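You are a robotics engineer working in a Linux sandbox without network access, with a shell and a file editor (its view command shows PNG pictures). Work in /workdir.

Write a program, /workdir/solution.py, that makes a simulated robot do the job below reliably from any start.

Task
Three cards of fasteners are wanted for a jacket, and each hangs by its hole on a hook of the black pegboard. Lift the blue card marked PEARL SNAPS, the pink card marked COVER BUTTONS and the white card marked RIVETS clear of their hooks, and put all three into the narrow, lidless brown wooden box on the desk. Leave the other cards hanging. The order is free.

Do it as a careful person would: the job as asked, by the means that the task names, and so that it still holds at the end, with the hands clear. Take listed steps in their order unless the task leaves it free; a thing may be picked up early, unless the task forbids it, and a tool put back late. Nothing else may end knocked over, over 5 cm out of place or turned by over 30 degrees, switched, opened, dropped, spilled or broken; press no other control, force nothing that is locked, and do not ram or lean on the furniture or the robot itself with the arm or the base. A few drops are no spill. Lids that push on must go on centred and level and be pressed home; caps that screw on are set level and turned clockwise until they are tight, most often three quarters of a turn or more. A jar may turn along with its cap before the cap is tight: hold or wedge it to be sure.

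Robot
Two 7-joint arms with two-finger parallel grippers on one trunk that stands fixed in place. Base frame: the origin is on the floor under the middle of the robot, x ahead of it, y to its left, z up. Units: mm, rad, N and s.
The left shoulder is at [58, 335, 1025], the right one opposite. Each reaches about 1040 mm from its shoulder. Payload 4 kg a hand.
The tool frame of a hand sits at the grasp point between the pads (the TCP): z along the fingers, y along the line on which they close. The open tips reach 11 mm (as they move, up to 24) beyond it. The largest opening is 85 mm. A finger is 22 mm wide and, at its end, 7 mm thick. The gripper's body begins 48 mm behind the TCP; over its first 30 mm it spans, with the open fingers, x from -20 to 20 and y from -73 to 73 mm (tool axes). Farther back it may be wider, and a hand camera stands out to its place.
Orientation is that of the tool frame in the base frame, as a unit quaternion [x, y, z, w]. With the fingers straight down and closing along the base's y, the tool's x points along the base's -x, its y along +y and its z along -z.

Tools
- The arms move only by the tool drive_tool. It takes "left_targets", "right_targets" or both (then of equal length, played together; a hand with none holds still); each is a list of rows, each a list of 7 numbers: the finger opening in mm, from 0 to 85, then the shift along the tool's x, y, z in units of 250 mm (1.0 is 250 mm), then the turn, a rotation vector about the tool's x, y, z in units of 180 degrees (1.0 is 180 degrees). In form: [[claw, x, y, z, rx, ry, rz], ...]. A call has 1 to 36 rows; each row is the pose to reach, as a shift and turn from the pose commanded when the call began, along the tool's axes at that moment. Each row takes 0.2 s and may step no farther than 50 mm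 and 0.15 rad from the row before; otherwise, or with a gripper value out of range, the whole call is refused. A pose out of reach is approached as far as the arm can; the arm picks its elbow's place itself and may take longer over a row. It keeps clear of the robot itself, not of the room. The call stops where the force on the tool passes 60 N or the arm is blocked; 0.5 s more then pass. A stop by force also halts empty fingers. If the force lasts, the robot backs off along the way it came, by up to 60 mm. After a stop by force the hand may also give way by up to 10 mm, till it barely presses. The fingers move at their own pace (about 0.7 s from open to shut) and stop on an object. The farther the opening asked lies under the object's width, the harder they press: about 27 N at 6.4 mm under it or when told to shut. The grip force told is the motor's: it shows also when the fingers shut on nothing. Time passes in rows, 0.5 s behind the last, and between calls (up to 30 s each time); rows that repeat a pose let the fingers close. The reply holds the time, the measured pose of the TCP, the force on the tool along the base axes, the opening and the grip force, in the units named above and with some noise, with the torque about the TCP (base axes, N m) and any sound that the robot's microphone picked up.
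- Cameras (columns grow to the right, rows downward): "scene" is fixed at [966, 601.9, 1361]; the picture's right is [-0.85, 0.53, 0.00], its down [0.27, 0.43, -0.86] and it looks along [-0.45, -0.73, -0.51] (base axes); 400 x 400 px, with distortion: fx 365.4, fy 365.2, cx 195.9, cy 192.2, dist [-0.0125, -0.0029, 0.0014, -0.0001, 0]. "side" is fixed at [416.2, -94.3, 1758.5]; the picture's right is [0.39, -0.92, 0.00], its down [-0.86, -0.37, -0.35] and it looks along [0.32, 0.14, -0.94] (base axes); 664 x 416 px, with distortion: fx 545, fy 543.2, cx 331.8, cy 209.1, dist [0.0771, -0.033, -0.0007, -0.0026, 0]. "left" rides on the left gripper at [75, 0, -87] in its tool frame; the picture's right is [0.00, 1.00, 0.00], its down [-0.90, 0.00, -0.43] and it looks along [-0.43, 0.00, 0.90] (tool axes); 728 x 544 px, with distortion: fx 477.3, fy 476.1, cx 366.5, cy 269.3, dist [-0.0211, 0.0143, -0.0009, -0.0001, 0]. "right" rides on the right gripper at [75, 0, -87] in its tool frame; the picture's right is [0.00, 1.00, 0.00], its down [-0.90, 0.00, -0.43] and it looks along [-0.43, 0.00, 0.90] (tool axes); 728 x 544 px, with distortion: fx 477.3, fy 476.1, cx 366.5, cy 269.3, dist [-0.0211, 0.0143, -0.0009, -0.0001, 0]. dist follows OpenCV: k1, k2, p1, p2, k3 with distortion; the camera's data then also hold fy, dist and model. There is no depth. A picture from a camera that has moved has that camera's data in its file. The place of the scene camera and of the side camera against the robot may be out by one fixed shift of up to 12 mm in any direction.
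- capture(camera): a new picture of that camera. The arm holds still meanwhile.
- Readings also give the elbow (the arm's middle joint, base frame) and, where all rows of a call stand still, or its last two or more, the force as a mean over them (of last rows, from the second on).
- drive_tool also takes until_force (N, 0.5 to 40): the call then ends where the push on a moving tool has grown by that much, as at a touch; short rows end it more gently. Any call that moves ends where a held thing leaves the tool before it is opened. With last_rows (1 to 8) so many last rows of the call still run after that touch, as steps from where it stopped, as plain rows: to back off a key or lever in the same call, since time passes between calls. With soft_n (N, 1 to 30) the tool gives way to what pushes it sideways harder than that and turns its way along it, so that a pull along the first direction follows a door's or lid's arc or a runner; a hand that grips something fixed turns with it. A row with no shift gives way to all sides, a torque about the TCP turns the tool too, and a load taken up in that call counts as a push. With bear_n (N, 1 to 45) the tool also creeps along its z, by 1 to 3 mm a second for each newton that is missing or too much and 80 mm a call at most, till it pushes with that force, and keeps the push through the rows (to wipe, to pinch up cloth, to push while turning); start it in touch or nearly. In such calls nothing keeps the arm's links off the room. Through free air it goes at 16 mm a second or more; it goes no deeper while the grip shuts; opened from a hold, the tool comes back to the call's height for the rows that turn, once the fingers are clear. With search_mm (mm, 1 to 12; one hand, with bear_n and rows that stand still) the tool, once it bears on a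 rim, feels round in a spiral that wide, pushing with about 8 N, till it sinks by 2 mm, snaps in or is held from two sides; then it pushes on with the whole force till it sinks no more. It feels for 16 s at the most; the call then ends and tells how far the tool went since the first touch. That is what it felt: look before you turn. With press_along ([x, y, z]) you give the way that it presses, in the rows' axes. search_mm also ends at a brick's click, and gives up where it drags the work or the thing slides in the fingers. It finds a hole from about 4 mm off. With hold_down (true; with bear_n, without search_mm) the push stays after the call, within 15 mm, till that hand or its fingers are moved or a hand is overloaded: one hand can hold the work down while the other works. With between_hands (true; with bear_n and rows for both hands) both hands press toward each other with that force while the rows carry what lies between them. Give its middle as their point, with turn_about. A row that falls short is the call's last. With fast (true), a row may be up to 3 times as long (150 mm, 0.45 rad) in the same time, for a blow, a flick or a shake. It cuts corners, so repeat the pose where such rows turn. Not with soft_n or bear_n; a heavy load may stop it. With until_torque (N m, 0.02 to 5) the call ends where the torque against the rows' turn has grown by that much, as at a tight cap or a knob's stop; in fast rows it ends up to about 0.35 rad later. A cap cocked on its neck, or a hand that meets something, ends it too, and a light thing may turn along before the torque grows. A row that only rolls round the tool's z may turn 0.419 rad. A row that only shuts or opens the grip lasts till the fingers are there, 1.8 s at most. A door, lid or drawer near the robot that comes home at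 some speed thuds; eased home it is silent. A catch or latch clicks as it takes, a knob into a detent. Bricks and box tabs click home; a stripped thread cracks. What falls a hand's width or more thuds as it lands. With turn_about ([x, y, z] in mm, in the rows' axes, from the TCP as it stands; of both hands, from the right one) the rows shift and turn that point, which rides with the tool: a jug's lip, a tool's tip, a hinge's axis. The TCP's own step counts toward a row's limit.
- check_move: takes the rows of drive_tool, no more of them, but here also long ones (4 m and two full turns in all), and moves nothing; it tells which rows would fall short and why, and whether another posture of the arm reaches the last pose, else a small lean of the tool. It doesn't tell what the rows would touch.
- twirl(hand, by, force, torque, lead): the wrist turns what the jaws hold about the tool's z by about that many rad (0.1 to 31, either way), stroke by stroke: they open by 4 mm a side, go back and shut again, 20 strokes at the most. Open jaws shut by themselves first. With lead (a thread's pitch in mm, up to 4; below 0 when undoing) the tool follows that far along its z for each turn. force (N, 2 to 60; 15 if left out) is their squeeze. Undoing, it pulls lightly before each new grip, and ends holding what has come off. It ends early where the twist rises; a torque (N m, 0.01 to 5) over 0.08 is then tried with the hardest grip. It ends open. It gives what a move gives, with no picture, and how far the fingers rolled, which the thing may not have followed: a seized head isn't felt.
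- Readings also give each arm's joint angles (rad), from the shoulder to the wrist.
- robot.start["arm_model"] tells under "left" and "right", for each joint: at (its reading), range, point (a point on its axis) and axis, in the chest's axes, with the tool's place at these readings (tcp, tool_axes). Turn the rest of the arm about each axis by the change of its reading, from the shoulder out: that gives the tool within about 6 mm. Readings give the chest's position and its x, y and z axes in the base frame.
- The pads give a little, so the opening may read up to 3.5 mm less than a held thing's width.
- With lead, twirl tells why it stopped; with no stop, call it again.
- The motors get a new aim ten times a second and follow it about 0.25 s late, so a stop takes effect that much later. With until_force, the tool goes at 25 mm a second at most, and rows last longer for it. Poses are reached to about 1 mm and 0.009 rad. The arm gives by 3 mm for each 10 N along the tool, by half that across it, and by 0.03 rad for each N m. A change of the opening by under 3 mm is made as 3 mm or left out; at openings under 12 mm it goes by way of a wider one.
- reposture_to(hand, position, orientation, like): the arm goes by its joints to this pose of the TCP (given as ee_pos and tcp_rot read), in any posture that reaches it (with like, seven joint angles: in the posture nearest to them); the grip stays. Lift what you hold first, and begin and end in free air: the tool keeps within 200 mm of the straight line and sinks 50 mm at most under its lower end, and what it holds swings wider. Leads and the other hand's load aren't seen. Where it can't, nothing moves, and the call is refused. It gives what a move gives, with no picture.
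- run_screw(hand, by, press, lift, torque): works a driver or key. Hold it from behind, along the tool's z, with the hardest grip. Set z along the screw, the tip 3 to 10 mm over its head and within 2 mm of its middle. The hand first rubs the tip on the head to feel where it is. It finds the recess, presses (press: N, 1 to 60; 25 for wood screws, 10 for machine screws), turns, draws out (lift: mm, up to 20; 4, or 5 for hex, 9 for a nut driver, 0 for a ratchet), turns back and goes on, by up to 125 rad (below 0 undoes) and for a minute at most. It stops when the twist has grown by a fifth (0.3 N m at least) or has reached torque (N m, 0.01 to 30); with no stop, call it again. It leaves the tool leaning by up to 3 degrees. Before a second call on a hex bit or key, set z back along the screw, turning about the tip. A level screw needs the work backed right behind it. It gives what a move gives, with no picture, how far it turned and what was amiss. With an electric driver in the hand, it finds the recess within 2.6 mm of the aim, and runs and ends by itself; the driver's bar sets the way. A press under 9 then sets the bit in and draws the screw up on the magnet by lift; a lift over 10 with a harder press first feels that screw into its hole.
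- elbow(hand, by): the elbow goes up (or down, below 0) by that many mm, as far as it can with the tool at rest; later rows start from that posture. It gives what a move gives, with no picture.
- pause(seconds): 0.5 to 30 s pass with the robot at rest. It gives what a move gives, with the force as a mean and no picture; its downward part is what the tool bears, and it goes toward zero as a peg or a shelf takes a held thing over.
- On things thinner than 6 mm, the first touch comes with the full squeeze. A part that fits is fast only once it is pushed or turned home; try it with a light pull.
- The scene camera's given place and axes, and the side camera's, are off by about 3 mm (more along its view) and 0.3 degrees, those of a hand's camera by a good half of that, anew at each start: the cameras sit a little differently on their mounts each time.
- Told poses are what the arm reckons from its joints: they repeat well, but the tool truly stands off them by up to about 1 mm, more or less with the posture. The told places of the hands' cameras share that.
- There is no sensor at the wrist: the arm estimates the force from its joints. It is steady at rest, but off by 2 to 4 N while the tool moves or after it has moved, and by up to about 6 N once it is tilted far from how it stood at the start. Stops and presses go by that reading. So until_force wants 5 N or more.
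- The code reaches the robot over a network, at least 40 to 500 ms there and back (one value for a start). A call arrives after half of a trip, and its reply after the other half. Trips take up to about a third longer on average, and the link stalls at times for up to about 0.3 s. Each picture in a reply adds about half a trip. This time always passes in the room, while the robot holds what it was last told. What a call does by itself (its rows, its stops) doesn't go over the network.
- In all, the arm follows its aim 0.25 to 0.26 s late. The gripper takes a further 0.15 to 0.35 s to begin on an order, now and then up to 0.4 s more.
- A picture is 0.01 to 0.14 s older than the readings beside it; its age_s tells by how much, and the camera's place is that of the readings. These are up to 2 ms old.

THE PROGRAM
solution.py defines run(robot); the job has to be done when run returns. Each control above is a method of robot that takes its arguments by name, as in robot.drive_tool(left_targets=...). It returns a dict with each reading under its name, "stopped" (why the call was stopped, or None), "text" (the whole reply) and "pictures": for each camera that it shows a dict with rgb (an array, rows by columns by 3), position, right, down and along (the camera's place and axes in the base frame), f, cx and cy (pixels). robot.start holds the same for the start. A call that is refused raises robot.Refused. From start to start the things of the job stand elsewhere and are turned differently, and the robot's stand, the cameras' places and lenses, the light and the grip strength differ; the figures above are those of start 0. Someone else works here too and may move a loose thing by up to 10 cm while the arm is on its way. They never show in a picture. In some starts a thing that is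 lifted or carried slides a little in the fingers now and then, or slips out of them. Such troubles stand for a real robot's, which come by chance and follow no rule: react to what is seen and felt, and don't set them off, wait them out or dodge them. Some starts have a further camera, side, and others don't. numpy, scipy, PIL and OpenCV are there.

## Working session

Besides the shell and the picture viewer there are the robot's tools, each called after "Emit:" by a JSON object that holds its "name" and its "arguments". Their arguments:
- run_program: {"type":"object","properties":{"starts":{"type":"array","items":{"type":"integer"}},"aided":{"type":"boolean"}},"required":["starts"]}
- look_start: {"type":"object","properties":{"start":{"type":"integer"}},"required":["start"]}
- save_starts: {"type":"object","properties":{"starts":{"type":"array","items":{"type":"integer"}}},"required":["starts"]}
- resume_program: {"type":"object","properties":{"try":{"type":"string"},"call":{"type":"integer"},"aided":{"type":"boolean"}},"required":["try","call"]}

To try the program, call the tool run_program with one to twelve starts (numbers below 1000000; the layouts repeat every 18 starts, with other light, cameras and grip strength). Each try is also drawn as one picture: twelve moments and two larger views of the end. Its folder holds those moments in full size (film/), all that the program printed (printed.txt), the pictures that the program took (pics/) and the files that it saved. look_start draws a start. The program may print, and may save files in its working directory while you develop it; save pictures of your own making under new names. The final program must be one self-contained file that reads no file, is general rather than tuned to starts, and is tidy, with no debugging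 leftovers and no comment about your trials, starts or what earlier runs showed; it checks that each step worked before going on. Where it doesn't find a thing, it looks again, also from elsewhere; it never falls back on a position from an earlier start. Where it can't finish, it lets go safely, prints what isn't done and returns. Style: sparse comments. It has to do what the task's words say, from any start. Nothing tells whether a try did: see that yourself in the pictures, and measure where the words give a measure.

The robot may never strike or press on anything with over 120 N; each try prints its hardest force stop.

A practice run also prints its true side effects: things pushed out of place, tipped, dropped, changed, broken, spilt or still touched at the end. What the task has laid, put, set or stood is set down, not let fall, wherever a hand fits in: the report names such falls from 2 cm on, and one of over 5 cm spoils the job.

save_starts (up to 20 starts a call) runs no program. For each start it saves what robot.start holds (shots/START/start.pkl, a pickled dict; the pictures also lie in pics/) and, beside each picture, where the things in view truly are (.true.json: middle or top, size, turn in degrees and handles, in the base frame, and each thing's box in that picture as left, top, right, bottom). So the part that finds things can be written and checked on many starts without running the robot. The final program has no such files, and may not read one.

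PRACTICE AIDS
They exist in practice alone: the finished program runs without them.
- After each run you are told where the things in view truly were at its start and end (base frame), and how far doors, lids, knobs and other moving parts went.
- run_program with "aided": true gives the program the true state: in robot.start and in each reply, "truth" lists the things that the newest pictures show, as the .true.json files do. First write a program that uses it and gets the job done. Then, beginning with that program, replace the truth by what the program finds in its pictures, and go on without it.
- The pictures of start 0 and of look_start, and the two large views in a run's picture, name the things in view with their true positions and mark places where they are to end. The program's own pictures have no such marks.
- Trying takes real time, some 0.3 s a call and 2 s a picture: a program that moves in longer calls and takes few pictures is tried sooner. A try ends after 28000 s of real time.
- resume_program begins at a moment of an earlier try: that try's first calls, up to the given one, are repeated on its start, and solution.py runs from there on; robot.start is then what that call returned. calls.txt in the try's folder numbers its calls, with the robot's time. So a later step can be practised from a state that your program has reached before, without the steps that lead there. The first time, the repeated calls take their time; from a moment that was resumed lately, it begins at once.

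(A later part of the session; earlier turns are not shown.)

Emit:
{"name": "run_program", "arguments": {"starts": [1000,1001,1002,1003,1004,1005,1006,1007,1008,1009,1010,1011]}}

```text
start 1000: the program ran to its end; ended at 268 s after 147 calls; force stops 0; side effects: none; picture: runs/021_start1000/film.png
truly, at the start (base frame, mm): notions card middle [642.0, -360.0, 1011.0], turned -135.0 degrees; carved oak box middle [788.0, -125.0, 793.0], turned 45.0 degrees; notions card middle [736.0, -255.0, 1011.0], turned -135.0 degrees; notions card middle [829.0, -150.0, 1012.0], turned -135.0 degrees; notions card middle [345.0, -657.0, 1011.0], turned -135.0 degrees; notions card middle [439.0, -552.0, 1011.0], turned -135.0 degrees; notions card middle [340.0, -651.0, 851.0], turned -135.0 degrees; sewing machine handwheel middle [594.0, 282.0, 950.0], turned to 0.0 degrees (shut 0.0, open 360.0); notions card middle [433.0, -546.0, 852.0], turned -135.0 degrees; sewing box lid middle [481.0, 255.0, 872.0], turned to -0.0 degrees (shut 0.0, open 100.0); paint bottle middle [517.0, -467.0, 1189.0], turned -124.0 degrees; notions card middle [532.0, -447.0, 1012.0], turned -135.0 degrees; paint bottle middle [549.0, -436.0, 1195.0], turned -131.0 degrees; sunflower sewing box middle [481.0, 255.0, 810.0], turned 135.0 degrees; paint bottle middle [581.0, -404.0, 1187.0], turned -125.0 degrees; notions card middle [543.0, -459.0, 851.0], turned -135.0 degrees
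truly, at the end (base frame, mm): notions card middle [585.0, 39.0, 761.0], turned 100.0 degrees; carved oak box middle [788.0, -125.0, 793.0], turned 45.0 degrees; notions card middle [790.0, -124.0, 785.0], turned 135.0 degrees; notions card middle [790.0, -124.0, 789.0], turned 135.0 degrees; paint bottle middle [736.0, -248.0, 1183.0], turned -139.0 degrees; paint bottle middle [768.0, -216.0, 1183.0], turned -122.0 degrees; paint bottle middle [704.0, -280.0, 1186.0], turned -143.0 degrees; paint bottle middle [800.0, -185.0, 1183.0], turned -154.0 degrees; paint bottle middle [672.0, -312.0, 1186.0], turned -131.0 degrees; paint bottle middle [641.0, -344.0, 1179.0], turned -118.0 degrees; sewing machine handwheel middle [594.0, 282.0, 950.0], turned to 0.0 degrees (shut 0.0, open 360.0); notions card middle [939.0, -63.0, 1011.0], turned -135.0 degrees; paint bottle middle [581.0, -404.0, 1187.0], turned -125.0 degrees; notions card middle [532.0, -447.0, 1012.0], turned -135.0 degrees; sewing box lid middle [481.0, 255.0, 872.0], turned to -0.0 degrees (shut 0.0, open 100.0); paint bottle middle [549.0, -436.0, 1195.0], turned -131.0 degrees
truly, parts that move: sewing machine handwheel turns from 0 (shut) to 360 (open) degrees: 0 at the start, 0 to 0 on the way, 0 at the end; sewing box lid turns from 0 (shut) to 100 (open) degrees: -0 at the start, -0 to -0 on the way, -0 at the end; sewing machine stitch dial turns from 0 (shut) to 120 (open) degrees: 0 at the start, 0 to 0 on the way, 0 at the end; sewing machine power switch slides from 0 (shut) to 20 (open) mm: 0 at the start, 0 to 0 on the way, 0 at the end
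PEARL SNAPS: it was not found on the pegboard
Not in the box: PEARL SNAPS

start 1001: the program ran to its end; ended at 219 s after 109 calls; force stops 0; side effects: none; picture: runs/021_start1001/film.png
truly, at the start (base frame, mm): notions card middle [642.0, -360.0, 1011.0], turned -135.0 degrees; carved oak box middle [709.0, -45.0, 793.0], turned -40.0 degrees; notions card middle [736.0, -255.0, 1011.0], turned -135.0 degrees; notions card middle [829.0, -150.0, 1012.0], turned -135.0 degrees; notions card middle [345.0, -657.0, 1011.0], turned -135.0 degrees; notions card middle [439.0, -552.0, 1011.0], turned -135.0 degrees; sewing box lid middle [481.0, 255.0, 872.0], turned to -0.0 degrees (shut 0.0, open 100.0); sewing machine handwheel middle [594.0, 282.0, 950.0], turned to 0.0 degrees (shut 0.0, open 360.0); notions card middle [340.0, -651.0, 851.0], turned -135.0 degrees; notions card middle [433.0, -546.0, 852.0], turned -135.0 degrees; paint bottle middle [517.0, -467.0, 1189.0], turned -124.0 degrees; notions card middle [532.0, -447.0, 1012.0], turned -135.0 degrees; sunflower sewing box middle [481.0, 255.0, 810.0], turned 135.0 degrees; paint bottle middle [549.0, -436.0, 1195.0], turned -131.0 degrees; sewing machine stitch dial middle [585.0, 398.0, 860.0], turned to 0.0 degrees (shut 0.0, open 120.0); paint bottle middle [581.0, -404.0, 1187.0], turned -125.0 degrees
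truly, at the end (base frame, mm): notions card middle [709.0, -46.0, 785.0], turned -129.0 degrees; carved oak box middle [708.0, -45.0, 793.0], turned -39.0 degrees; notions card middle [708.0, -45.0, 789.0], turned -129.0 degrees; notions card middle [708.0, -45.0, 792.0], turned -130.0 degrees; sewing machine handwheel middle [594.0, 282.0, 950.0], turned to 0.0 degrees (shut 0.0, open 360.0); paint bottle middle [736.0, -248.0, 1183.0], turned -139.0 degrees; paint bottle middle [768.0, -216.0, 1183.0], turned -122.0 degrees; paint bottle middle [704.0, -280.0, 1186.0], turned -143.0 degrees; paint bottle middle [800.0, -185.0, 1183.0], turned -154.0 degrees; paint bottle middle [672.0, -312.0, 1186.0], turned -131.0 degrees; paint bottle middle [641.0, -344.0, 1179.0], turned -118.0 degrees; sewing box lid middle [481.0, 255.0, 872.0], turned to -0.0 degrees (shut 0.0, open 100.0); paint bottle middle [581.0, -404.0, 1187.0], turned -125.0 degrees; notions card middle [939.0, -63.0, 1011.0], turned -135.0 degrees; notions card middle [532.0, -447.0, 1012.0], turned -135.0 degrees; sewing machine middle [739.0, 428.0, 898.0], turned -135.0 degrees
truly, parts that move: sewing box lid turns from 0 (shut) to 100 (open) degrees: -0 at the start, -0 to -0 on the way, -0 at the end; sewing machine handwheel turns from 0 (shut) to 360 (open) degrees: 0 at the start, 0 to 0 on the way, 0 at the end; sewing machine stitch dial turns from 0 (shut) to 120 (open) degrees: 0 at the start, 0 to 0 on the way, 0 at the end
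All three cards are in the box.

start 1002: the program ran to its end; ended at 175 s after 100 calls; force stops 0; side effects: none; picture: runs/021_start1002/film.png
truly, at the start (base frame, mm): notions card middle [642.0, -360.0, 1011.0], turned -135.0 degrees; carved oak box middle [733.0, -40.0, 793.0], turned -159.0 degrees; notions card middle [736.0, -255.0, 1011.0], turned -135.0 degrees; notions card middle [829.0, -150.0, 1012.0], turned -135.0 degrees; notions card middle [345.0, -657.0, 1011.0], turned -135.0 degrees; notions card middle [439.0, -552.0, 1011.0], turned -135.0 degrees; sewing box lid middle [481.0, 255.0, 872.0], turned to -0.0 degrees (shut 0.0, open 100.0); sewing machine handwheel middle [594.0, 282.0, 950.0], turned to 0.0 degrees (shut 0.0, open 360.0); paint bottle middle [517.0, -467.0, 1189.0], turned -124.0 degrees; notions card middle [340.0, -651.0, 851.0], turned -135.0 degrees; notions card middle [532.0, -447.0, 1012.0], turned -135.0 degrees; sunflower sewing box middle [481.0, 255.0, 810.0], turned 135.0 degrees; paint bottle middle [549.0, -436.0, 1195.0], turned -131.0 degrees; notions card middle [433.0, -546.0, 852.0], turned -135.0 degrees; paint bottle middle [581.0, -404.0, 1187.0], turned -125.0 degrees; sewing machine stitch dial middle [585.0, 398.0, 860.0], turned to 0.0 degrees (shut 0.0, open 120.0)
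truly, at the end (base frame, mm): notions card middle [736.0, -38.0, 785.0], turned 111.0 degrees; carved oak box middle [733.0, -40.0, 793.0], turned -159.0 degrees; notions card middle [734.0, -39.0, 789.0], turned 111.0 degrees; notions card middle [734.0, -39.0, 792.0], turned 111.0 degrees; sewing machine handwheel middle [594.0, 282.0, 950.0], turned to 0.0 degrees (shut 0.0, open 360.0); paint bottle middle [768.0, -216.0, 1183.0], turned -122.0 degrees; paint bottle middle [736.0, -248.0, 1183.0], turned -139.0 degrees; paint bottle middle [800.0, -185.0, 1183.0], turned -154.0 degrees; paint bottle middle [704.0, -280.0, 1186.0], turned -143.0 degrees; paint bottle middle [672.0, -312.0, 1186.0], turned -131.0 degrees; paint bottle middle [641.0, -344.0, 1179.0], turned -118.0 degrees; notions card middle [939.0, -63.0, 1011.0], turned -135.0 degrees; sewing box lid middle [481.0, 255.0, 872.0], turned to -0.0 degrees (shut 0.0, open 100.0); paint bottle middle [581.0, -404.0, 1187.0], turned -125.0 degrees; sewing machine middle [739.0, 428.0, 898.0], turned -135.0 degrees; notions card middle [532.0, -447.0, 1012.0], turned -135.0 degrees
truly, parts that move: sewing box lid turns from 0 (shut) to 100 (open) degrees: -0 at the start, -0 to -0 on the way, -0 at the end; sewing machine handwheel turns from 0 (shut) to 360 (open) degrees: 0 at the start, 0 to 0 on the way, 0 at the end; sewing machine stitch dial turns from 0 (shut) to 120 (open) degrees: 0 at the start, 0 to 0 on the way, 0 at the end
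All three cards are in the box.

start 1003: the program ran to its end; ended at 205 s after 107 calls; force stops 0; side effects: none; picture: runs/021_start1003/film.png
truly, at the start (base frame, mm): notions card middle [713.0, -360.0, 1011.0], turned -135.0 degrees; carved oak box middle [754.0, 39.0, 793.0], turned 102.0 degrees; notions card middle [806.0, -255.0, 1011.0], turned -135.0 degrees; notions card middle [900.0, -150.0, 1012.0], turned -135.0 degrees; notions card middle [416.0, -657.0, 1011.0], turned -135.0 degrees; notions card middle [510.0, -552.0, 1011.0], turned -135.0 degrees; sewing box lid middle [552.0, 255.0, 872.0], turned to -0.0 degrees (shut 0.0, open 100.0); paint bottle middle [588.0, -467.0, 1189.0], turned -124.0 degrees; notions card middle [411.0, -651.0, 851.0], turned -135.0 degrees; sewing machine handwheel middle [664.0, 282.0, 950.0], turned to 0.0 degrees (shut 0.0, open 360.0); notions card middle [603.0, -447.0, 1012.0], turned -135.0 degrees; notions card middle [504.0, -546.0, 852.0], turned -135.0 degrees; paint bottle middle [619.0, -436.0, 1195.0], turned -131.0 degrees; sunflower sewing box middle [552.0, 255.0, 810.0], turned 135.0 degrees; paint bottle middle [651.0, -404.0, 1187.0], turned -125.0 degrees; sewing machine stitch dial middle [656.0, 398.0, 860.0], turned to 0.0 degrees (shut 0.0, open 120.0)
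truly, at the end (base frame, mm): notions card middle [755.0, 37.0, 785.0], turned -168.0 degrees; carved oak box middle [754.0, 39.0, 793.0], turned 102.0 degrees; notions card middle [755.0, 34.0, 789.0], turned -168.0 degrees; notions card middle [755.0, 35.0, 792.0], turned -168.0 degrees; sewing machine handwheel middle [664.0, 282.0, 950.0], turned to 0.0 degrees (shut 0.0, open 360.0); paint bottle middle [839.0, -216.0, 1183.0], turned -122.0 degrees; paint bottle middle [807.0, -248.0, 1183.0], turned -139.0 degrees; paint bottle middle [870.0, -185.0, 1183.0], turned -154.0 degrees; sewing box lid middle [552.0, 255.0, 872.0], turned to -0.0 degrees (shut 0.0, open 100.0); paint bottle middle [775.0, -280.0, 1186.0], turned -143.0 degrees; paint bottle middle [743.0, -312.0, 1186.0], turned -131.0 degrees; sewing machine stitch dial middle [656.0, 398.0, 860.0], turned to 0.0 degrees (shut 0.0, open 120.0); paint bottle middle [711.0, -344.0, 1179.0], turned -118.0 degrees; notions card middle [1010.0, -63.0, 1011.0], turned -135.0 degrees; sunflower sewing box middle [552.0, 255.0, 810.0], turned 135.0 degrees; sewing machine cord middle [894.0, 103.0, 769.0]
truly, parts that move: sewing box lid turns from 0 (shut) to 100 (open) degrees: -0 at the start, -0 to -0 on the way, -0 at the end; sewing machine handwheel turns from 0 (shut) to 360 (open) degrees: 0 at the start, 0 to 0 on the way, 0 at the end; sewing machine stitch dial turns from 0 (shut) to 120 (open) degrees: 0 at the start, 0 to 0 on the way, 0 at the end; sewing machine power switch slides from 0 (shut) to 20 (open) mm: 0 at the start, 0 to 0 on the way, 0 at the end; open carton back flap turns from 90 (shut) to -40 (open) degrees: -0 at the start, -0 to -0 on the way, -0 at the end
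All three cards are in the box.

start 1004: the program ran to its end; ended at 202 s after 113 calls; force stops 0; side effects: none; picture: runs/021_start1004/film.png
truly, at the start (base frame, mm): notions card middle [678.0, -395.0, 1011.0], turned -135.0 degrees; carved oak box middle [721.0, -57.0, 793.0], turned -72.0 degrees; notions card middle [771.0, -290.0, 1011.0], turned -135.0 degrees; notions card middle [864.0, -185.0, 1012.0], turned -135.0 degrees; notions card middle [381.0, -692.0, 1011.0], turned -135.0 degrees; notions card middle [474.0, -587.0, 1011.0], turned -135.0 degrees; sewing box lid middle [516.0, 219.0, 872.0], turned to -0.0 degrees (shut 0.0, open 100.0); sewing machine handwheel middle [629.0, 247.0, 950.0], turned to 0.0 degrees (shut 0.0, open 360.0); sunflower sewing box middle [516.0, 219.0, 810.0], turned 135.0 degrees; paint bottle middle [552.0, -503.0, 1189.0], turned -124.0 degrees; notions card middle [375.0, -686.0, 851.0], turned -135.0 degrees; notions card middle [567.0, -482.0, 1012.0], turned -135.0 degrees; notions card middle [468.0, -581.0, 852.0], turned -135.0 degrees; paint bottle middle [584.0, -471.0, 1195.0], turned -131.0 degrees; paint bottle middle [616.0, -439.0, 1187.0], turned -125.0 degrees; sewing machine power switch middle [606.0, 363.0, 790.0], slid to 0.0 (shut 0.0, open 20.0)
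truly, at the end (base frame, mm): notions card middle [721.0, -58.0, 785.0], turned -162.0 degrees; carved oak box middle [720.0, -57.0, 793.0], turned -72.0 degrees; notions card middle [720.0, -56.0, 789.0], turned -162.0 degrees; notions card middle [720.0, -56.0, 792.0], turned -162.0 degrees; sewing machine handwheel middle [629.0, 247.0, 950.0], turned to 0.0 degrees (shut 0.0, open 360.0); paint bottle middle [771.0, -284.0, 1183.0], turned -139.0 degrees; paint bottle middle [803.0, -252.0, 1183.0], turned -122.0 degrees; paint bottle middle [740.0, -315.0, 1186.0], turned -143.0 degrees; paint bottle middle [835.0, -220.0, 1183.0], turned -154.0 degrees; paint bottle middle [708.0, -347.0, 1186.0], turned -131.0 degrees; paint bottle middle [676.0, -379.0, 1179.0], turned -118.0 degrees; sewing box lid middle [516.0, 219.0, 872.0], turned to -0.0 degrees (shut 0.0, open 100.0); paint bottle middle [616.0, -439.0, 1187.0], turned -125.0 degrees; notions card middle [975.0, -98.0, 1011.0], turned -135.0 degrees; sewing machine middle [774.0, 392.0, 898.0], turned -135.0 degrees; notions card middle [567.0, -482.0, 1012.0], turned -135.0 degrees
truly, parts that move: sewing box lid turns from 0 (shut) to 100 (open) degrees: -0 at the start, -0 to -0 on the way, -0 at the end; sewing machine handwheel turns from 0 (shut) to 360 (open) degrees: 0 at the start, 0 to 0 on the way, 0 at the end; sewing machine power switch slides from 0 (shut) to 20 (open) mm: 0 at the start, 0 to 0 on the way, 0 at the end
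All three cards are in the box.

start 1005: the program ran to its end; ended at 185 s after 103 calls; force stops 0; side effects: none; picture: runs/021_start1005/film.png
truly, at the start (base frame, mm): notions card middle [642.0, -360.0, 1011.0], turned -135.0 degrees; carved oak box middle [746.0, -42.0, 793.0], turned -176.0 degrees; notions card middle [736.0, -255.0, 1011.0], turned -135.0 degrees; notions card middle [829.0, -150.0, 1012.0], turned -135.0 degrees; notions card middle [345.0, -657.0, 1011.0], turned -135.0 degrees; notions card middle [439.0, -552.0, 1011.0], turned -135.0 degrees; sewing box lid middle [481.0, 255.0, 872.0], turned to -0.0 degrees (shut 0.0, open 100.0); paint bottle middle [517.0, -467.0, 1189.0], turned -124.0 degrees; sewing machine handwheel middle [594.0, 282.0, 950.0], turned to 0.0 degrees (shut 0.0, open 360.0); notions card middle [340.0, -651.0, 851.0], turned -135.0 degrees; notions card middle [532.0, -447.0, 1012.0], turned -135.0 degrees; notions card middle [433.0, -546.0, 852.0], turned -135.0 degrees; paint bottle middle [549.0, -436.0, 1195.0], turned -131.0 degrees; sunflower sewing box middle [481.0, 255.0, 810.0], turned 135.0 degrees; paint bottle middle [581.0, -404.0, 1187.0], turned -125.0 degrees; notions card middle [543.0, -459.0, 851.0], turned -135.0 degrees
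truly, at the end (base frame, mm): notions card middle [750.0, -41.0, 785.0], turned 94.0 degrees; carved oak box middle [746.0, -42.0, 793.0], turned -176.0 degrees; notions card middle [749.0, -42.0, 789.0], turned 94.0 degrees; notions card middle [750.0, -41.0, 792.0], turned 94.0 degrees; paint bottle middle [768.0, -216.0, 1183.0], turned -122.0 degrees; paint bottle middle [736.0, -248.0, 1183.0], turned -139.0 degrees; paint bottle middle [800.0, -185.0, 1183.0], turned -154.0 degrees; sewing machine handwheel middle [594.0, 282.0, 950.0], turned to 0.0 degrees (shut 0.0, open 360.0); paint bottle middle [704.0, -280.0, 1186.0], turned -143.0 degrees; paint bottle middle [672.0, -312.0, 1186.0], turned -131.0 degrees; paint bottle middle [641.0, -344.0, 1179.0], turned -118.0 degrees; notions card middle [939.0, -63.0, 1011.0], turned -135.0 degrees; sewing box lid middle [481.0, 255.0, 872.0], turned to -0.0 degrees (shut 0.0, open 100.0); paint bottle middle [581.0, -404.0, 1187.0], turned -125.0 degrees; notions card middle [934.0, -57.0, 851.0], turned -135.0 degrees; sewing machine middle [739.0, 428.0, 898.0], turned -135.0 degrees
truly, parts that move: sewing box lid turns from 0 (shut) to 100 (open) degrees: -0 at the start, -0 to -0 on the way, -0 at the end; sewing machine handwheel turns from 0 (shut) to 360 (open) degrees: 0 at the start, 0 to 0 on the way, 0 at the end; sewing machine stitch dial turns from 0 (shut) to 120 (open) degrees: 0 at the start, 0 to 0 on the way, 0 at the end
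All three cards are in the box.

start 1006: the program ran to its end; ended at 196 s after 105 calls; force stops 0; side effects: none; picture: runs/021_start1006/film.png
truly, at the start (base frame, mm): notions card middle [678.0, -324.0, 1011.0], turned -135.0 degrees; carved oak box middle [764.0, -10.0, 793.0], turned -19.0 degrees; notions card middle [771.0, -220.0, 1011.0], turned -135.0 degrees; notions card middle [864.0, -115.0, 1012.0], turned -135.0 degrees; notions card middle [381.0, -621.0, 1011.0], turned -135.0 degrees; notions card middle [474.0, -517.0, 1011.0], turned -135.0 degrees; notions card middle [375.0, -616.0, 851.0], turned -135.0 degrees; sewing box lid middle [516.0, 290.0, 872.0], turned to -0.0 degrees (shut 0.0, open 100.0); notions card middle [468.0, -511.0, 852.0], turned -135.0 degrees; sewing machine handwheel middle [629.0, 318.0, 950.0], turned to 0.0 degrees (shut 0.0, open 360.0); paint bottle middle [552.0, -432.0, 1189.0], turned -124.0 degrees; notions card middle [567.0, -412.0, 1012.0], turned -135.0 degrees; sunflower sewing box middle [516.0, 290.0, 810.0], turned 135.0 degrees; paint bottle middle [584.0, -400.0, 1195.0], turned -131.0 degrees; paint bottle middle [616.0, -368.0, 1187.0], turned -125.0 degrees; notions card middle [579.0, -423.0, 851.0], turned -135.0 degrees
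truly, at the end (base frame, mm): notions card middle [762.0, -9.0, 785.0], turned -109.0 degrees; carved oak box middle [764.0, -10.0, 793.0], turned -19.0 degrees; notions card middle [761.0, -9.0, 789.0], turned -109.0 degrees; notions card middle [761.0, -9.0, 792.0], turned -109.0 degrees; paint bottle middle [771.0, -213.0, 1183.0], turned -139.0 degrees; paint bottle middle [803.0, -181.0, 1183.0], turned -122.0 degrees; sewing machine handwheel middle [629.0, 318.0, 950.0], turned to 0.0 degrees (shut 0.0, open 360.0); paint bottle middle [740.0, -245.0, 1186.0], turned -143.0 degrees; paint bottle middle [835.0, -149.0, 1183.0], turned -154.0 degrees; paint bottle middle [708.0, -276.0, 1186.0], turned -131.0 degrees; paint bottle middle [676.0, -308.0, 1179.0], turned -118.0 degrees; sewing box lid middle [516.0, 290.0, 872.0], turned to -0.0 degrees (shut 0.0, open 100.0); notions card middle [975.0, -27.0, 1011.0], turned -135.0 degrees; paint bottle middle [616.0, -368.0, 1187.0], turned -125.0 degrees; notions card middle [567.0, -412.0, 1012.0], turned -135.0 degrees; notions card middle [969.0, -22.0, 851.0], turned -135.0 degrees
truly, parts that move: sewing box lid turns from 0 (shut) to 100 (open) degrees: -0 at the start, -0 to -0 on the way, -0 at the end; sewing machine handwheel turns from 0 (shut) to 360 (open) degrees: 0 at the start, 0 to 0 on the way, 0 at the end; sewing machine stitch dial turns from 0 (shut) to 120 (open) degrees: 0 at the start, 0 to 0 on the way, 0 at the end
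All three cards are in the box.

start 1007: the program ran to its end; ended at 188 s after 109 calls; force stops 0; side effects: none; picture: runs/021_start1007/film.png
truly, at the start (base frame, mm): notions card middle [607.0, -324.0, 1011.0], turned -135.0 degrees; carved oak box middle [723.0, -35.0, 793.0], turned 112.0 degrees; notions card middle [700.0, -220.0, 1011.0], turned -135.0 degrees; notions card middle [794.0, -115.0, 1012.0], turned -135.0 degrees; notions card middle [310.0, -621.0, 1011.0], turned -135.0 degrees; sewing box lid middle [445.0, 290.0, 872.0], turned to -0.0 degrees (shut 0.0, open 100.0); sewing machine handwheel middle [558.0, 318.0, 950.0], turned to 0.0 degrees (shut 0.0, open 360.0); notions card middle [403.0, -517.0, 1011.0], turned -135.0 degrees; paint bottle middle [482.0, -432.0, 1189.0], turned -124.0 degrees; paint bottle middle [513.0, -400.0, 1195.0], turned -131.0 degrees; sunflower sewing box middle [445.0, 290.0, 810.0], turned 135.0 degrees; paint bottle middle [545.0, -368.0, 1187.0], turned -125.0 degrees; notions card middle [497.0, -412.0, 1012.0], turned -135.0 degrees; notions card middle [304.0, -616.0, 851.0], turned -135.0 degrees; notions card middle [398.0, -511.0, 852.0], turned -135.0 degrees; sewing machine power switch middle [535.0, 433.0, 790.0], slid to 0.0 (shut 0.0, open 20.0)
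truly, at the end (base frame, mm): notions card middle [724.0, -37.0, 785.0], turned -158.0 degrees; carved oak box middle [723.0, -35.0, 793.0], turned 112.0 degrees; notions card middle [722.0, -32.0, 789.0], turned -158.0 degrees; notions card middle [723.0, -33.0, 792.0], turned -158.0 degrees; paint bottle middle [701.0, -213.0, 1183.0], turned -139.0 degrees; paint bottle middle [733.0, -181.0, 1183.0], turned -122.0 degrees; paint bottle middle [764.0, -149.0, 1183.0], turned -154.0 degrees; paint bottle middle [669.0, -245.0, 1186.0], turned -143.0 degrees; paint bottle middle [637.0, -276.0, 1186.0], turned -131.0 degrees; paint bottle middle [605.0, -308.0, 1179.0], turned -118.0 degrees; notions card middle [904.0, -27.0, 1011.0], turned -135.0 degrees; paint bottle middle [545.0, -368.0, 1187.0], turned -125.0 degrees; sewing box lid middle [445.0, 290.0, 872.0], turned to -0.0 degrees (shut 0.0, open 100.0); notions card middle [497.0, -412.0, 1012.0], turned -135.0 degrees; notions card middle [898.0, -22.0, 851.0], turned -135.0 degrees; paint bottle middle [513.0, -400.0, 1195.0], turned -131.0 degrees
truly, parts that move: sewing box lid turns from 0 (shut) to 100 (open) degrees: -0 at the start, -0 to -0 on the way, -0 at the end; sewing machine handwheel turns from 0 (shut) to 360 (open) degrees: 0 at the start, 0 to 0 on the way, 0 at the end; sewing machine power switch slides from 0 (shut) to 20 (open) mm: 0 at the start, 0 to 0 on the way, 0 at the end
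All three cards are in the box.

start 1008: the program ran to its end; ended at 200 s after 110 calls; force stops 0; side effects: none; picture: runs/021_start1008/film.png
truly, at the start (base frame, mm): notions card middle [678.0, -324.0, 1011.0], turned -135.0 degrees; carved oak box middle [737.0, 78.0, 793.0], turned -41.0 degrees; notions card middle [771.0, -220.0, 1011.0], turned -135.0 degrees; notions card middle [864.0, -115.0, 1012.0], turned -135.0 degrees; notions card middle [381.0, -621.0, 1011.0], turned -135.0 degrees; notions card middle [474.0, -517.0, 1011.0], turned -135.0 degrees; paint bottle middle [552.0, -432.0, 1189.0], turned -124.0 degrees; sewing box lid middle [516.0, 290.0, 872.0], turned to -0.0 degrees (shut 0.0, open 100.0); paint bottle middle [584.0, -400.0, 1195.0], turned -131.0 degrees; notions card middle [567.0, -412.0, 1012.0], turned -135.0 degrees; sewing machine handwheel middle [629.0, 318.0, 950.0], turned to 0.0 degrees (shut 0.0, open 360.0); notions card middle [375.0, -616.0, 851.0], turned -135.0 degrees; notions card middle [468.0, -511.0, 852.0], turned -135.0 degrees; paint bottle middle [616.0, -368.0, 1187.0], turned -125.0 degrees; sunflower sewing box middle [516.0, 290.0, 810.0], turned 135.0 degrees; notions card middle [579.0, -423.0, 851.0], turned -135.0 degrees
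truly, at the end (base frame, mm): notions card middle [734.0, 80.0, 785.0], turned -131.0 degrees; carved oak box middle [737.0, 78.0, 793.0], turned -41.0 degrees; notions card middle [733.0, 81.0, 789.0], turned -131.0 degrees; notions card middle [733.0, 81.0, 792.0], turned -131.0 degrees; sewing machine handwheel middle [629.0, 318.0, 950.0], turned to 0.0 degrees (shut 0.0, open 360.0); paint bottle middle [803.0, -181.0, 1183.0], turned -122.0 degrees; paint bottle middle [835.0, -149.0, 1183.0], turned -154.0 degrees; paint bottle middle [771.0, -213.0, 1183.0], turned -139.0 degrees; paint bottle middle [740.0, -245.0, 1186.0], turned -143.0 degrees; sewing box lid middle [516.0, 290.0, 872.0], turned to -0.0 degrees (shut 0.0, open 100.0); paint bottle middle [708.0, -276.0, 1186.0], turned -131.0 degrees; notions card middle [975.0, -27.0, 1011.0], turned -135.0 degrees; paint bottle middle [676.0, -308.0, 1179.0], turned -118.0 degrees; sewing machine middle [774.0, 463.0, 898.0], turned -135.0 degrees; sewing machine cord middle [859.0, 138.0, 769.0]; sunflower sewing box middle [516.0, 290.0, 810.0], turned 135.0 degrees
truly, parts that move: sewing box lid turns from 0 (shut) to 100 (open) degrees: -0 at the start, -0 to -0 on the way, -0 at the end; sewing machine handwheel turns from 0 (shut) to 360 (open) degrees: 0 at the start, 0 to 0 on the way, 0 at the end; open carton back flap turns from 90 (shut) to -40 (open) degrees: -0 at the start, -0 to -0 on the way, -0 at the end
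All three cards are in the box.

start 1009: the program ran to its end; ended at 208 s after 113 calls; force stops 0; side effects: none; picture: runs/021_start1009/film.png
truly, at the start (base frame, mm): notions card middle [642.0, -360.0, 1011.0], turned -135.0 degrees; carved oak box middle [733.0, -74.0, 793.0], turned -76.0 degrees; notions card middle [736.0, -255.0, 1011.0], turned -135.0 degrees; notions card middle [829.0, -150.0, 1012.0], turned -135.0 degrees; notions card middle [345.0, -657.0, 1011.0], turned -135.0 degrees; notions card middle [439.0, -552.0, 1011.0], turned -135.0 degrees; notions card middle [340.0, -651.0, 851.0], turned -135.0 degrees; notions card middle [433.0, -546.0, 852.0], turned -135.0 degrees; notions card middle [532.0, -447.0, 1012.0], turned -135.0 degrees; paint bottle middle [517.0, -467.0, 1189.0], turned -124.0 degrees; sewing box lid middle [481.0, 255.0, 872.0], turned to -0.0 degrees (shut 0.0, open 100.0); paint bottle middle [549.0, -436.0, 1195.0], turned -131.0 degrees; sewing machine handwheel middle [594.0, 282.0, 950.0], turned to 0.0 degrees (shut 0.0, open 360.0); notions card middle [543.0, -459.0, 851.0], turned -135.0 degrees; paint bottle middle [581.0, -404.0, 1187.0], turned -125.0 degrees; sunflower sewing box middle [481.0, 255.0, 810.0], turned 135.0 degrees
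truly, at the end (base frame, mm): notions card middle [733.0, -74.0, 785.0], turned -165.0 degrees; carved oak box middle [733.0, -74.0, 793.0], turned -75.0 degrees; notions card middle [733.0, -73.0, 789.0], turned -165.0 degrees; notions card middle [733.0, -72.0, 792.0], turned -165.0 degrees; paint bottle middle [736.0, -248.0, 1183.0], turned -139.0 degrees; paint bottle middle [768.0, -216.0, 1183.0], turned -122.0 degrees; paint bottle middle [704.0, -280.0, 1186.0], turned -143.0 degrees; paint bottle middle [800.0, -185.0, 1183.0], turned -154.0 degrees; sewing machine handwheel middle [594.0, 282.0, 950.0], turned to 0.0 degrees (shut 0.0, open 360.0); paint bottle middle [672.0, -312.0, 1186.0], turned -131.0 degrees; paint bottle middle [641.0, -344.0, 1179.0], turned -118.0 degrees; paint bottle middle [581.0, -404.0, 1187.0], turned -125.0 degrees; notions card middle [939.0, -63.0, 1011.0], turned -135.0 degrees; sewing box lid middle [481.0, 255.0, 872.0], turned to -0.0 degrees (shut 0.0, open 100.0); notions card middle [532.0, -447.0, 1012.0], turned -135.0 degrees; paint bottle middle [549.0, -436.0, 1195.0], turned -131.0 degrees
truly, parts that move: sewing box lid turns from 0 (shut) to 100 (open) degrees: -0 at the start, -0 to -0 on the way, -0 at the end; sewing machine handwheel turns from 0 (shut) to 360 (open) degrees: 0 at the start, 0 to 0 on the way, 0 at the end; sewing machine stitch dial turns from 0 (shut) to 120 (open) degrees: 0 at the start, 0 to 0 on the way, 0 at the end
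All three cards are in the box.

start 1010: the program ran to its end; ended at 180 s after 108 calls; force stops 0; side effects: none; picture: runs/021_start1010/film.png
truly, at the start (base frame, mm): notions card middle [713.0, -360.0, 1011.0], turned -135.0 degrees; carved oak box middle [826.0, -74.0, 793.0], turned 49.0 degrees; notions card middle [806.0, -255.0, 1011.0], turned -135.0 degrees; notions card middle [900.0, -150.0, 1012.0], turned -135.0 degrees; notions card middle [416.0, -657.0, 1011.0], turned -135.0 degrees; notions card middle [510.0, -552.0, 1011.0], turned -135.0 degrees; notions card middle [411.0, -651.0, 851.0], turned -135.0 degrees; sewing box lid middle [552.0, 255.0, 872.0], turned to -0.0 degrees (shut 0.0, open 100.0); sewing machine handwheel middle [664.0, 282.0, 950.0], turned to 0.0 degrees (shut 0.0, open 360.0); paint bottle middle [588.0, -467.0, 1189.0], turned -124.0 degrees; notions card middle [504.0, -546.0, 852.0], turned -135.0 degrees; sunflower sewing box middle [552.0, 255.0, 810.0], turned 135.0 degrees; notions card middle [603.0, -447.0, 1012.0], turned -135.0 degrees; paint bottle middle [619.0, -436.0, 1195.0], turned -131.0 degrees; paint bottle middle [651.0, -404.0, 1187.0], turned -125.0 degrees; sewing machine stitch dial middle [656.0, 398.0, 860.0], turned to 0.0 degrees (shut 0.0, open 120.0)
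truly, at the end (base frame, mm): notions card middle [826.0, -74.0, 785.0], turned 139.0 degrees; carved oak box middle [826.0, -74.0, 793.0], turned 49.0 degrees; notions card middle [827.0, -72.0, 789.0], turned 139.0 degrees; notions card middle [823.0, -77.0, 792.0], turned 139.0 degrees; paint bottle middle [807.0, -248.0, 1183.0], turned -139.0 degrees; paint bottle middle [839.0, -216.0, 1183.0], turned -122.0 degrees; paint bottle middle [870.0, -185.0, 1183.0], turned -154.0 degrees; paint bottle middle [775.0, -280.0, 1186.0], turned -143.0 degrees; paint bottle middle [743.0, -312.0, 1186.0], turned -131.0 degrees; sewing machine handwheel middle [664.0, 282.0, 950.0], turned to 0.0 degrees (shut 0.0, open 360.0); paint bottle middle [711.0, -344.0, 1179.0], turned -118.0 degrees; notions card middle [1010.0, -63.0, 1011.0], turned -135.0 degrees; paint bottle middle [651.0, -404.0, 1187.0], turned -125.0 degrees; sewing box lid middle [552.0, 255.0, 872.0], turned to -0.0 degrees (shut 0.0, open 100.0); notions card middle [603.0, -447.0, 1012.0], turned -135.0 degrees; notions card middle [1004.0, -57.0, 851.0], turned -135.0 degrees
truly, parts that move: sewing box lid turns from 0 (shut) to 100 (open) degrees: -0 at the start, -0 to -0 on the way, -0 at the end; sewing machine handwheel turns from 0 (shut) to 360 (open) degrees: 0 at the start, 0 to 0 on the way, 0 at the end; sewing machine stitch dial turns from 0 (shut) to 120 (open) degrees: 0 at the start, 0 to 0 on the way, 0 at the end
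All three cards are in the box.

start 1011: the program ran to its end; ended at 181 s after 108 calls; force stops 0; side effects: none; picture: runs/021_start1011/film.png
truly, at the start (base frame, mm): notions card middle [678.0, -395.0, 1011.0], turned -135.0 degrees; carved oak box middle [720.0, -50.0, 793.0], turned -43.0 degrees; notions card middle [771.0, -290.0, 1011.0], turned -135.0 degrees; notions card middle [864.0, -185.0, 1012.0], turned -135.0 degrees; sewing box lid middle [516.0, 219.0, 872.0], turned to -0.0 degrees (shut 0.0, open 100.0); sewing machine handwheel middle [629.0, 247.0, 950.0], turned to 0.0 degrees (shut 0.0, open 360.0); sunflower sewing box middle [516.0, 219.0, 810.0], turned 135.0 degrees; notions card middle [567.0, -482.0, 1012.0], turned -135.0 degrees; paint bottle middle [676.0, -379.0, 1179.0], turned -118.0 degrees; paint bottle middle [616.0, -439.0, 1187.0], turned -125.0 degrees; paint bottle middle [708.0, -347.0, 1186.0], turned -131.0 degrees; paint bottle middle [584.0, -471.0, 1195.0], turned -131.0 degrees; paint bottle middle [740.0, -315.0, 1186.0], turned -143.0 degrees; paint bottle middle [552.0, -503.0, 1189.0], turned -124.0 degrees; paint bottle middle [771.0, -284.0, 1183.0], turned -139.0 degrees; paint bottle middle [803.0, -252.0, 1183.0], turned -122.0 degrees
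truly, at the end (base frame, mm): notions card middle [722.0, -51.0, 785.0], turned -133.0 degrees; carved oak box middle [720.0, -50.0, 793.0], turned -43.0 degrees; notions card middle [722.0, -51.0, 789.0], turned -133.0 degrees; notions card middle [717.0, -47.0, 792.0], turned -133.0 degrees; sewing machine handwheel middle [629.0, 247.0, 950.0], turned to 0.0 degrees (shut 0.0, open 360.0); paint bottle middle [771.0, -284.0, 1183.0], turned -139.0 degrees; paint bottle middle [803.0, -252.0, 1183.0], turned -122.0 degrees; paint bottle middle [740.0, -315.0, 1186.0], turned -143.0 degrees; paint bottle middle [835.0, -220.0, 1183.0], turned -154.0 degrees; paint bottle middle [708.0, -347.0, 1186.0], turned -131.0 degrees; paint bottle middle [676.0, -379.0, 1179.0], turned -118.0 degrees; sewing box lid middle [516.0, 219.0, 872.0], turned to -0.0 degrees (shut 0.0, open 100.0); paint bottle middle [616.0, -439.0, 1187.0], turned -125.0 degrees; sewing machine middle [774.0, 392.0, 898.0], turned -135.0 degrees; notions card middle [975.0, -98.0, 1011.0], turned -135.0 degrees; notions card middle [567.0, -482.0, 1012.0], turned -135.0 degrees
truly, parts that move: sewing box lid turns from 0 (shut) to 100 (open) degrees: -0 at the start, -0 to -0 on the way, -0 at the end; sewing machine handwheel turns from 0 (shut) to 360 (open) degrees: 0 at the start, 0 to 0 on the way, 0 at the end
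All three cards are in the box.
```

```bash
cd /workdir; cp solution.py dev/solution_021.py; cp -r src dev/src_021; sed -n 20,75p runs/021_start1000/calls.txt | tr '\n' ';'; echo; ls runs/021_start1000/pics/*.png | xargs -n1 basename | tr '\n' ' '; cat runs/021_start1000/printed.txt
```

```text
20 38.2 s capture;21 40.4 s drive_tool;22 42.2 s drive_tool;23 44.3 s drive_tool;24 48.9 s drive_tool;25 50.2 s drive_tool;26 53.0 s drive_tool;27 54.3 s drive_tool;28 57.2 s drive_tool;29 58.6 s elbow;30 60.3 s drive_tool;31 60.5 s capture;32 63.5 s drive_tool;33 65.4 s drive_tool;34 67.9 s drive_tool;35 70.2 s drive_tool;36 70.5 s capture;37 70.8 s capture;38 72.7 s drive_tool;39 75.0 s drive_tool;40 77.2 s drive_tool;41 79.1 s drive_tool;42 79.4 s capture;43 82.9 s drive_tool;44 83.1 s capture;45 86.0 s drive_tool;46 86.2 s capture;47 89.8 s drive_tool;48 90.0 s capture;49 93.0 s drive_tool;50 93.3 s capture;51 96.9 s drive_tool;52 97.1 s capture;53 100.6 s drive_tool;54 100.8 s capture;55 103.5 s drive_tool;56 103.8 s capture;57 105.6 s drive_tool;58 107.7 s drive_tool;59 109.3 s drive_tool;60 109.5 s capture;61 112.9 s drive_tool;62 113.2 s capture;63 116.5 s drive_tool;64 116.8 s capture;65 120.8 s drive_tool;66 121.0 s capture;67 123.5 s drive_tool;68 123.7 s capture;69 127.2 s drive_tool;70 127.5 s capture;71 131.2 s drive_tool;72 131.5 s capture;73 133.9 s drive_tool;74 134.2 s capture;75 135.8 s drive_tool;
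000_left.png 000_right.png 000_scene.png 000_side.png 006_left.png 016_left.png 017_right.png 023_right.png 026_right.png 040_left.png 047_left.png 048_right.png 054_right.png 057_right.png 059_right.png 062_right.png 064_right.png 067_right.png 069_right.png 072_right.png 077_right.png 079_right.png 082_right.png 084_right.png 087_right.png 089_right.png 092_right.png 094_right.png 098_right.png 100_right.png 103_right.png 105_right.png 107_right.png 110_right.png 112_right.png 114_right.png 118_right.png 120_right.png 131_left.png 136_left.png 138_left.png 145_left.png 146_right.png 152_right.png 154_right.png 164_left.png 169_left.png 171_left.png 178_left.png 179_right.png PEARL SNAPS: it was not found on the pegboard
Not in the box: PEARL SNAPS
```

View /workdir/runs/021_start1000/film.png

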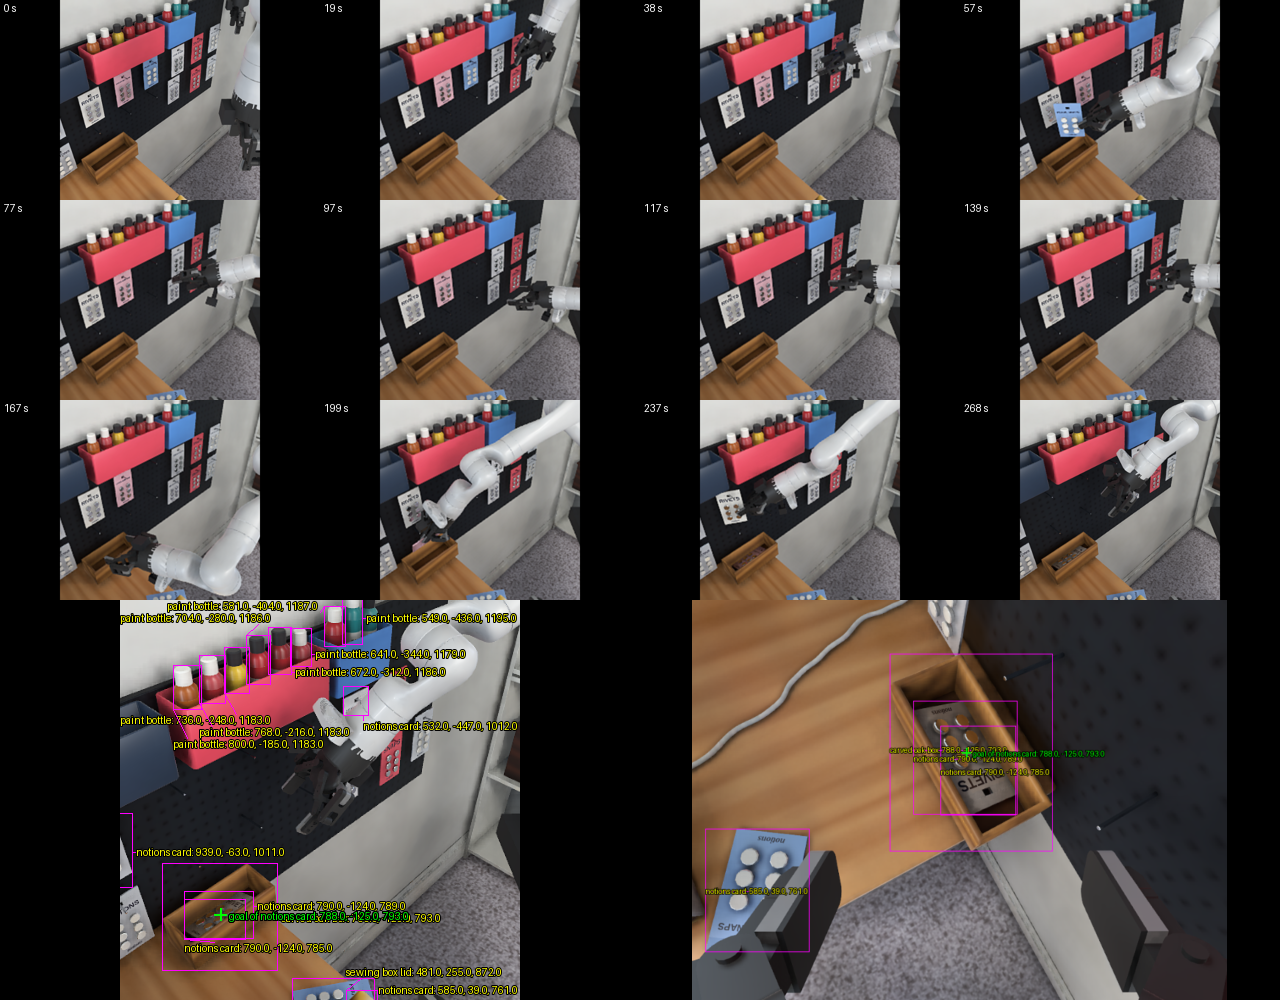

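```bash
cd /workdir && cmp solution.py dev/solution_021.py && echo same && ls runs/021_start1000 runs/021_start1000/pics | head -120 && cat runs/021_start1000/printed.txt && sed -n 1,60p runs/021_start1000/calls.txt
```

```text
same
runs/021_start1000:
calls.txt
film
film.png
pics
printed.txt
solution.py

runs/021_start1000/pics:
000_left.json
000_left.png
000_right.json
000_right.png
000_scene.json
000_scene.png
000_side.json
000_side.png
006_left.json
006_left.png
016_left.json
016_left.png
017_right.json
017_right.png
023_right.json
023_right.png
026_right.json
026_right.png
040_left.json
040_left.png
047_left.json
047_left.png
048_right.json
048_right.png
054_right.json
054_right.png
057_right.json
057_right.png
059_right.json
059_right.png
062_right.json
062_right.png
064_right.json
064_right.png
067_right.json
067_right.png
069_right.json
069_right.png
072_right.json
072_right.png
077_right.json
077_right.png
079_right.json
079_right.png
082_right.json
082_right.png
084_right.json
084_right.png
087_right.json
087_right.png
089_right.json
089_right.png
092_right.json
092_right.png
094_right.json
094_right.png
098_right.json
098_right.png
100_right.json
100_right.png
103_right.json
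103_right.png
105_right.json
105_right.png
107_right.json
107_right.png
110_right.json
110_right.png
112_right.json
112_right.png
114_right.json
114_right.png
118_right.json
118_right.png
120_right.json
120_right.png
131_left.json
131_left.png
136_left.json
136_left.png
138_left.json
138_left.png
145_left.json
145_left.png
146_right.json
146_right.png
152_right.json
152_right.png
154_right.json
154_right.png
164_left.json
164_left.png
169_left.json
169_left.png
171_left.json
171_left.png
178_left.json
178_left.png
179_right.json
179_right.png
PEARL SNAPS: it was not found on the pegboard
Not in the box: PEARL SNAPS
1 1.2 s drive_tool
2 3.2 s drive_tool
3 5.1 s drive_tool
4 7.1 s drive_tool
5 7.3 s capture
6 13.6 s drive_tool
7 17.1 s drive_tool
8 19.2 s drive_tool
9 21.4 s drive_tool
10 23.4 s drive_tool
11 24.4 s drive_tool
12 24.6 s capture
13 25.1 s capture
14 27.0 s drive_tool
15 29.4 s drive_tool
16 31.5 s drive_tool
17 33.5 s drive_tool
18 33.7 s capture
19 38.0 s drive_tool
20 38.2 s capture
21 40.4 s drive_tool
22 42.2 s drive_tool
23 44.3 s drive_tool
24 48.9 s drive_tool
25 50.2 s drive_tool
26 53.0 s drive_tool
27 54.3 s drive_tool
28 57.2 s drive_tool
29 58.6 s elbow
30 60.3 s drive_tool
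31 60.5 s capture
32 63.5 s drive_tool
33 65.4 s drive_tool
34 67.9 s drive_tool
35 70.2 s drive_tool
36 70.5 s capture
37 70.8 s capture
38 72.7 s drive_tool
39 75.0 s drive_tool
40 77.2 s drive_tool
41 79.1 s drive_tool
42 79.4 s capture
43 82.9 s drive_tool
44 83.1 s capture
45 86.0 s drive_tool
46 86.2 s capture
47 89.8 s drive_tool
48 90.0 s capture
49 93.0 s drive_tool
50 93.3 s capture
51 96.9 s drive_tool
52 97.1 s capture
53 100.6 s drive_tool
54 100.8 s capture
55 103.5 s drive_tool
56 103.8 s capture
57 105.6 s drive_tool
58 107.7 s drive_tool
59 109.3 s drive_tool
60 109.5 s capture
```

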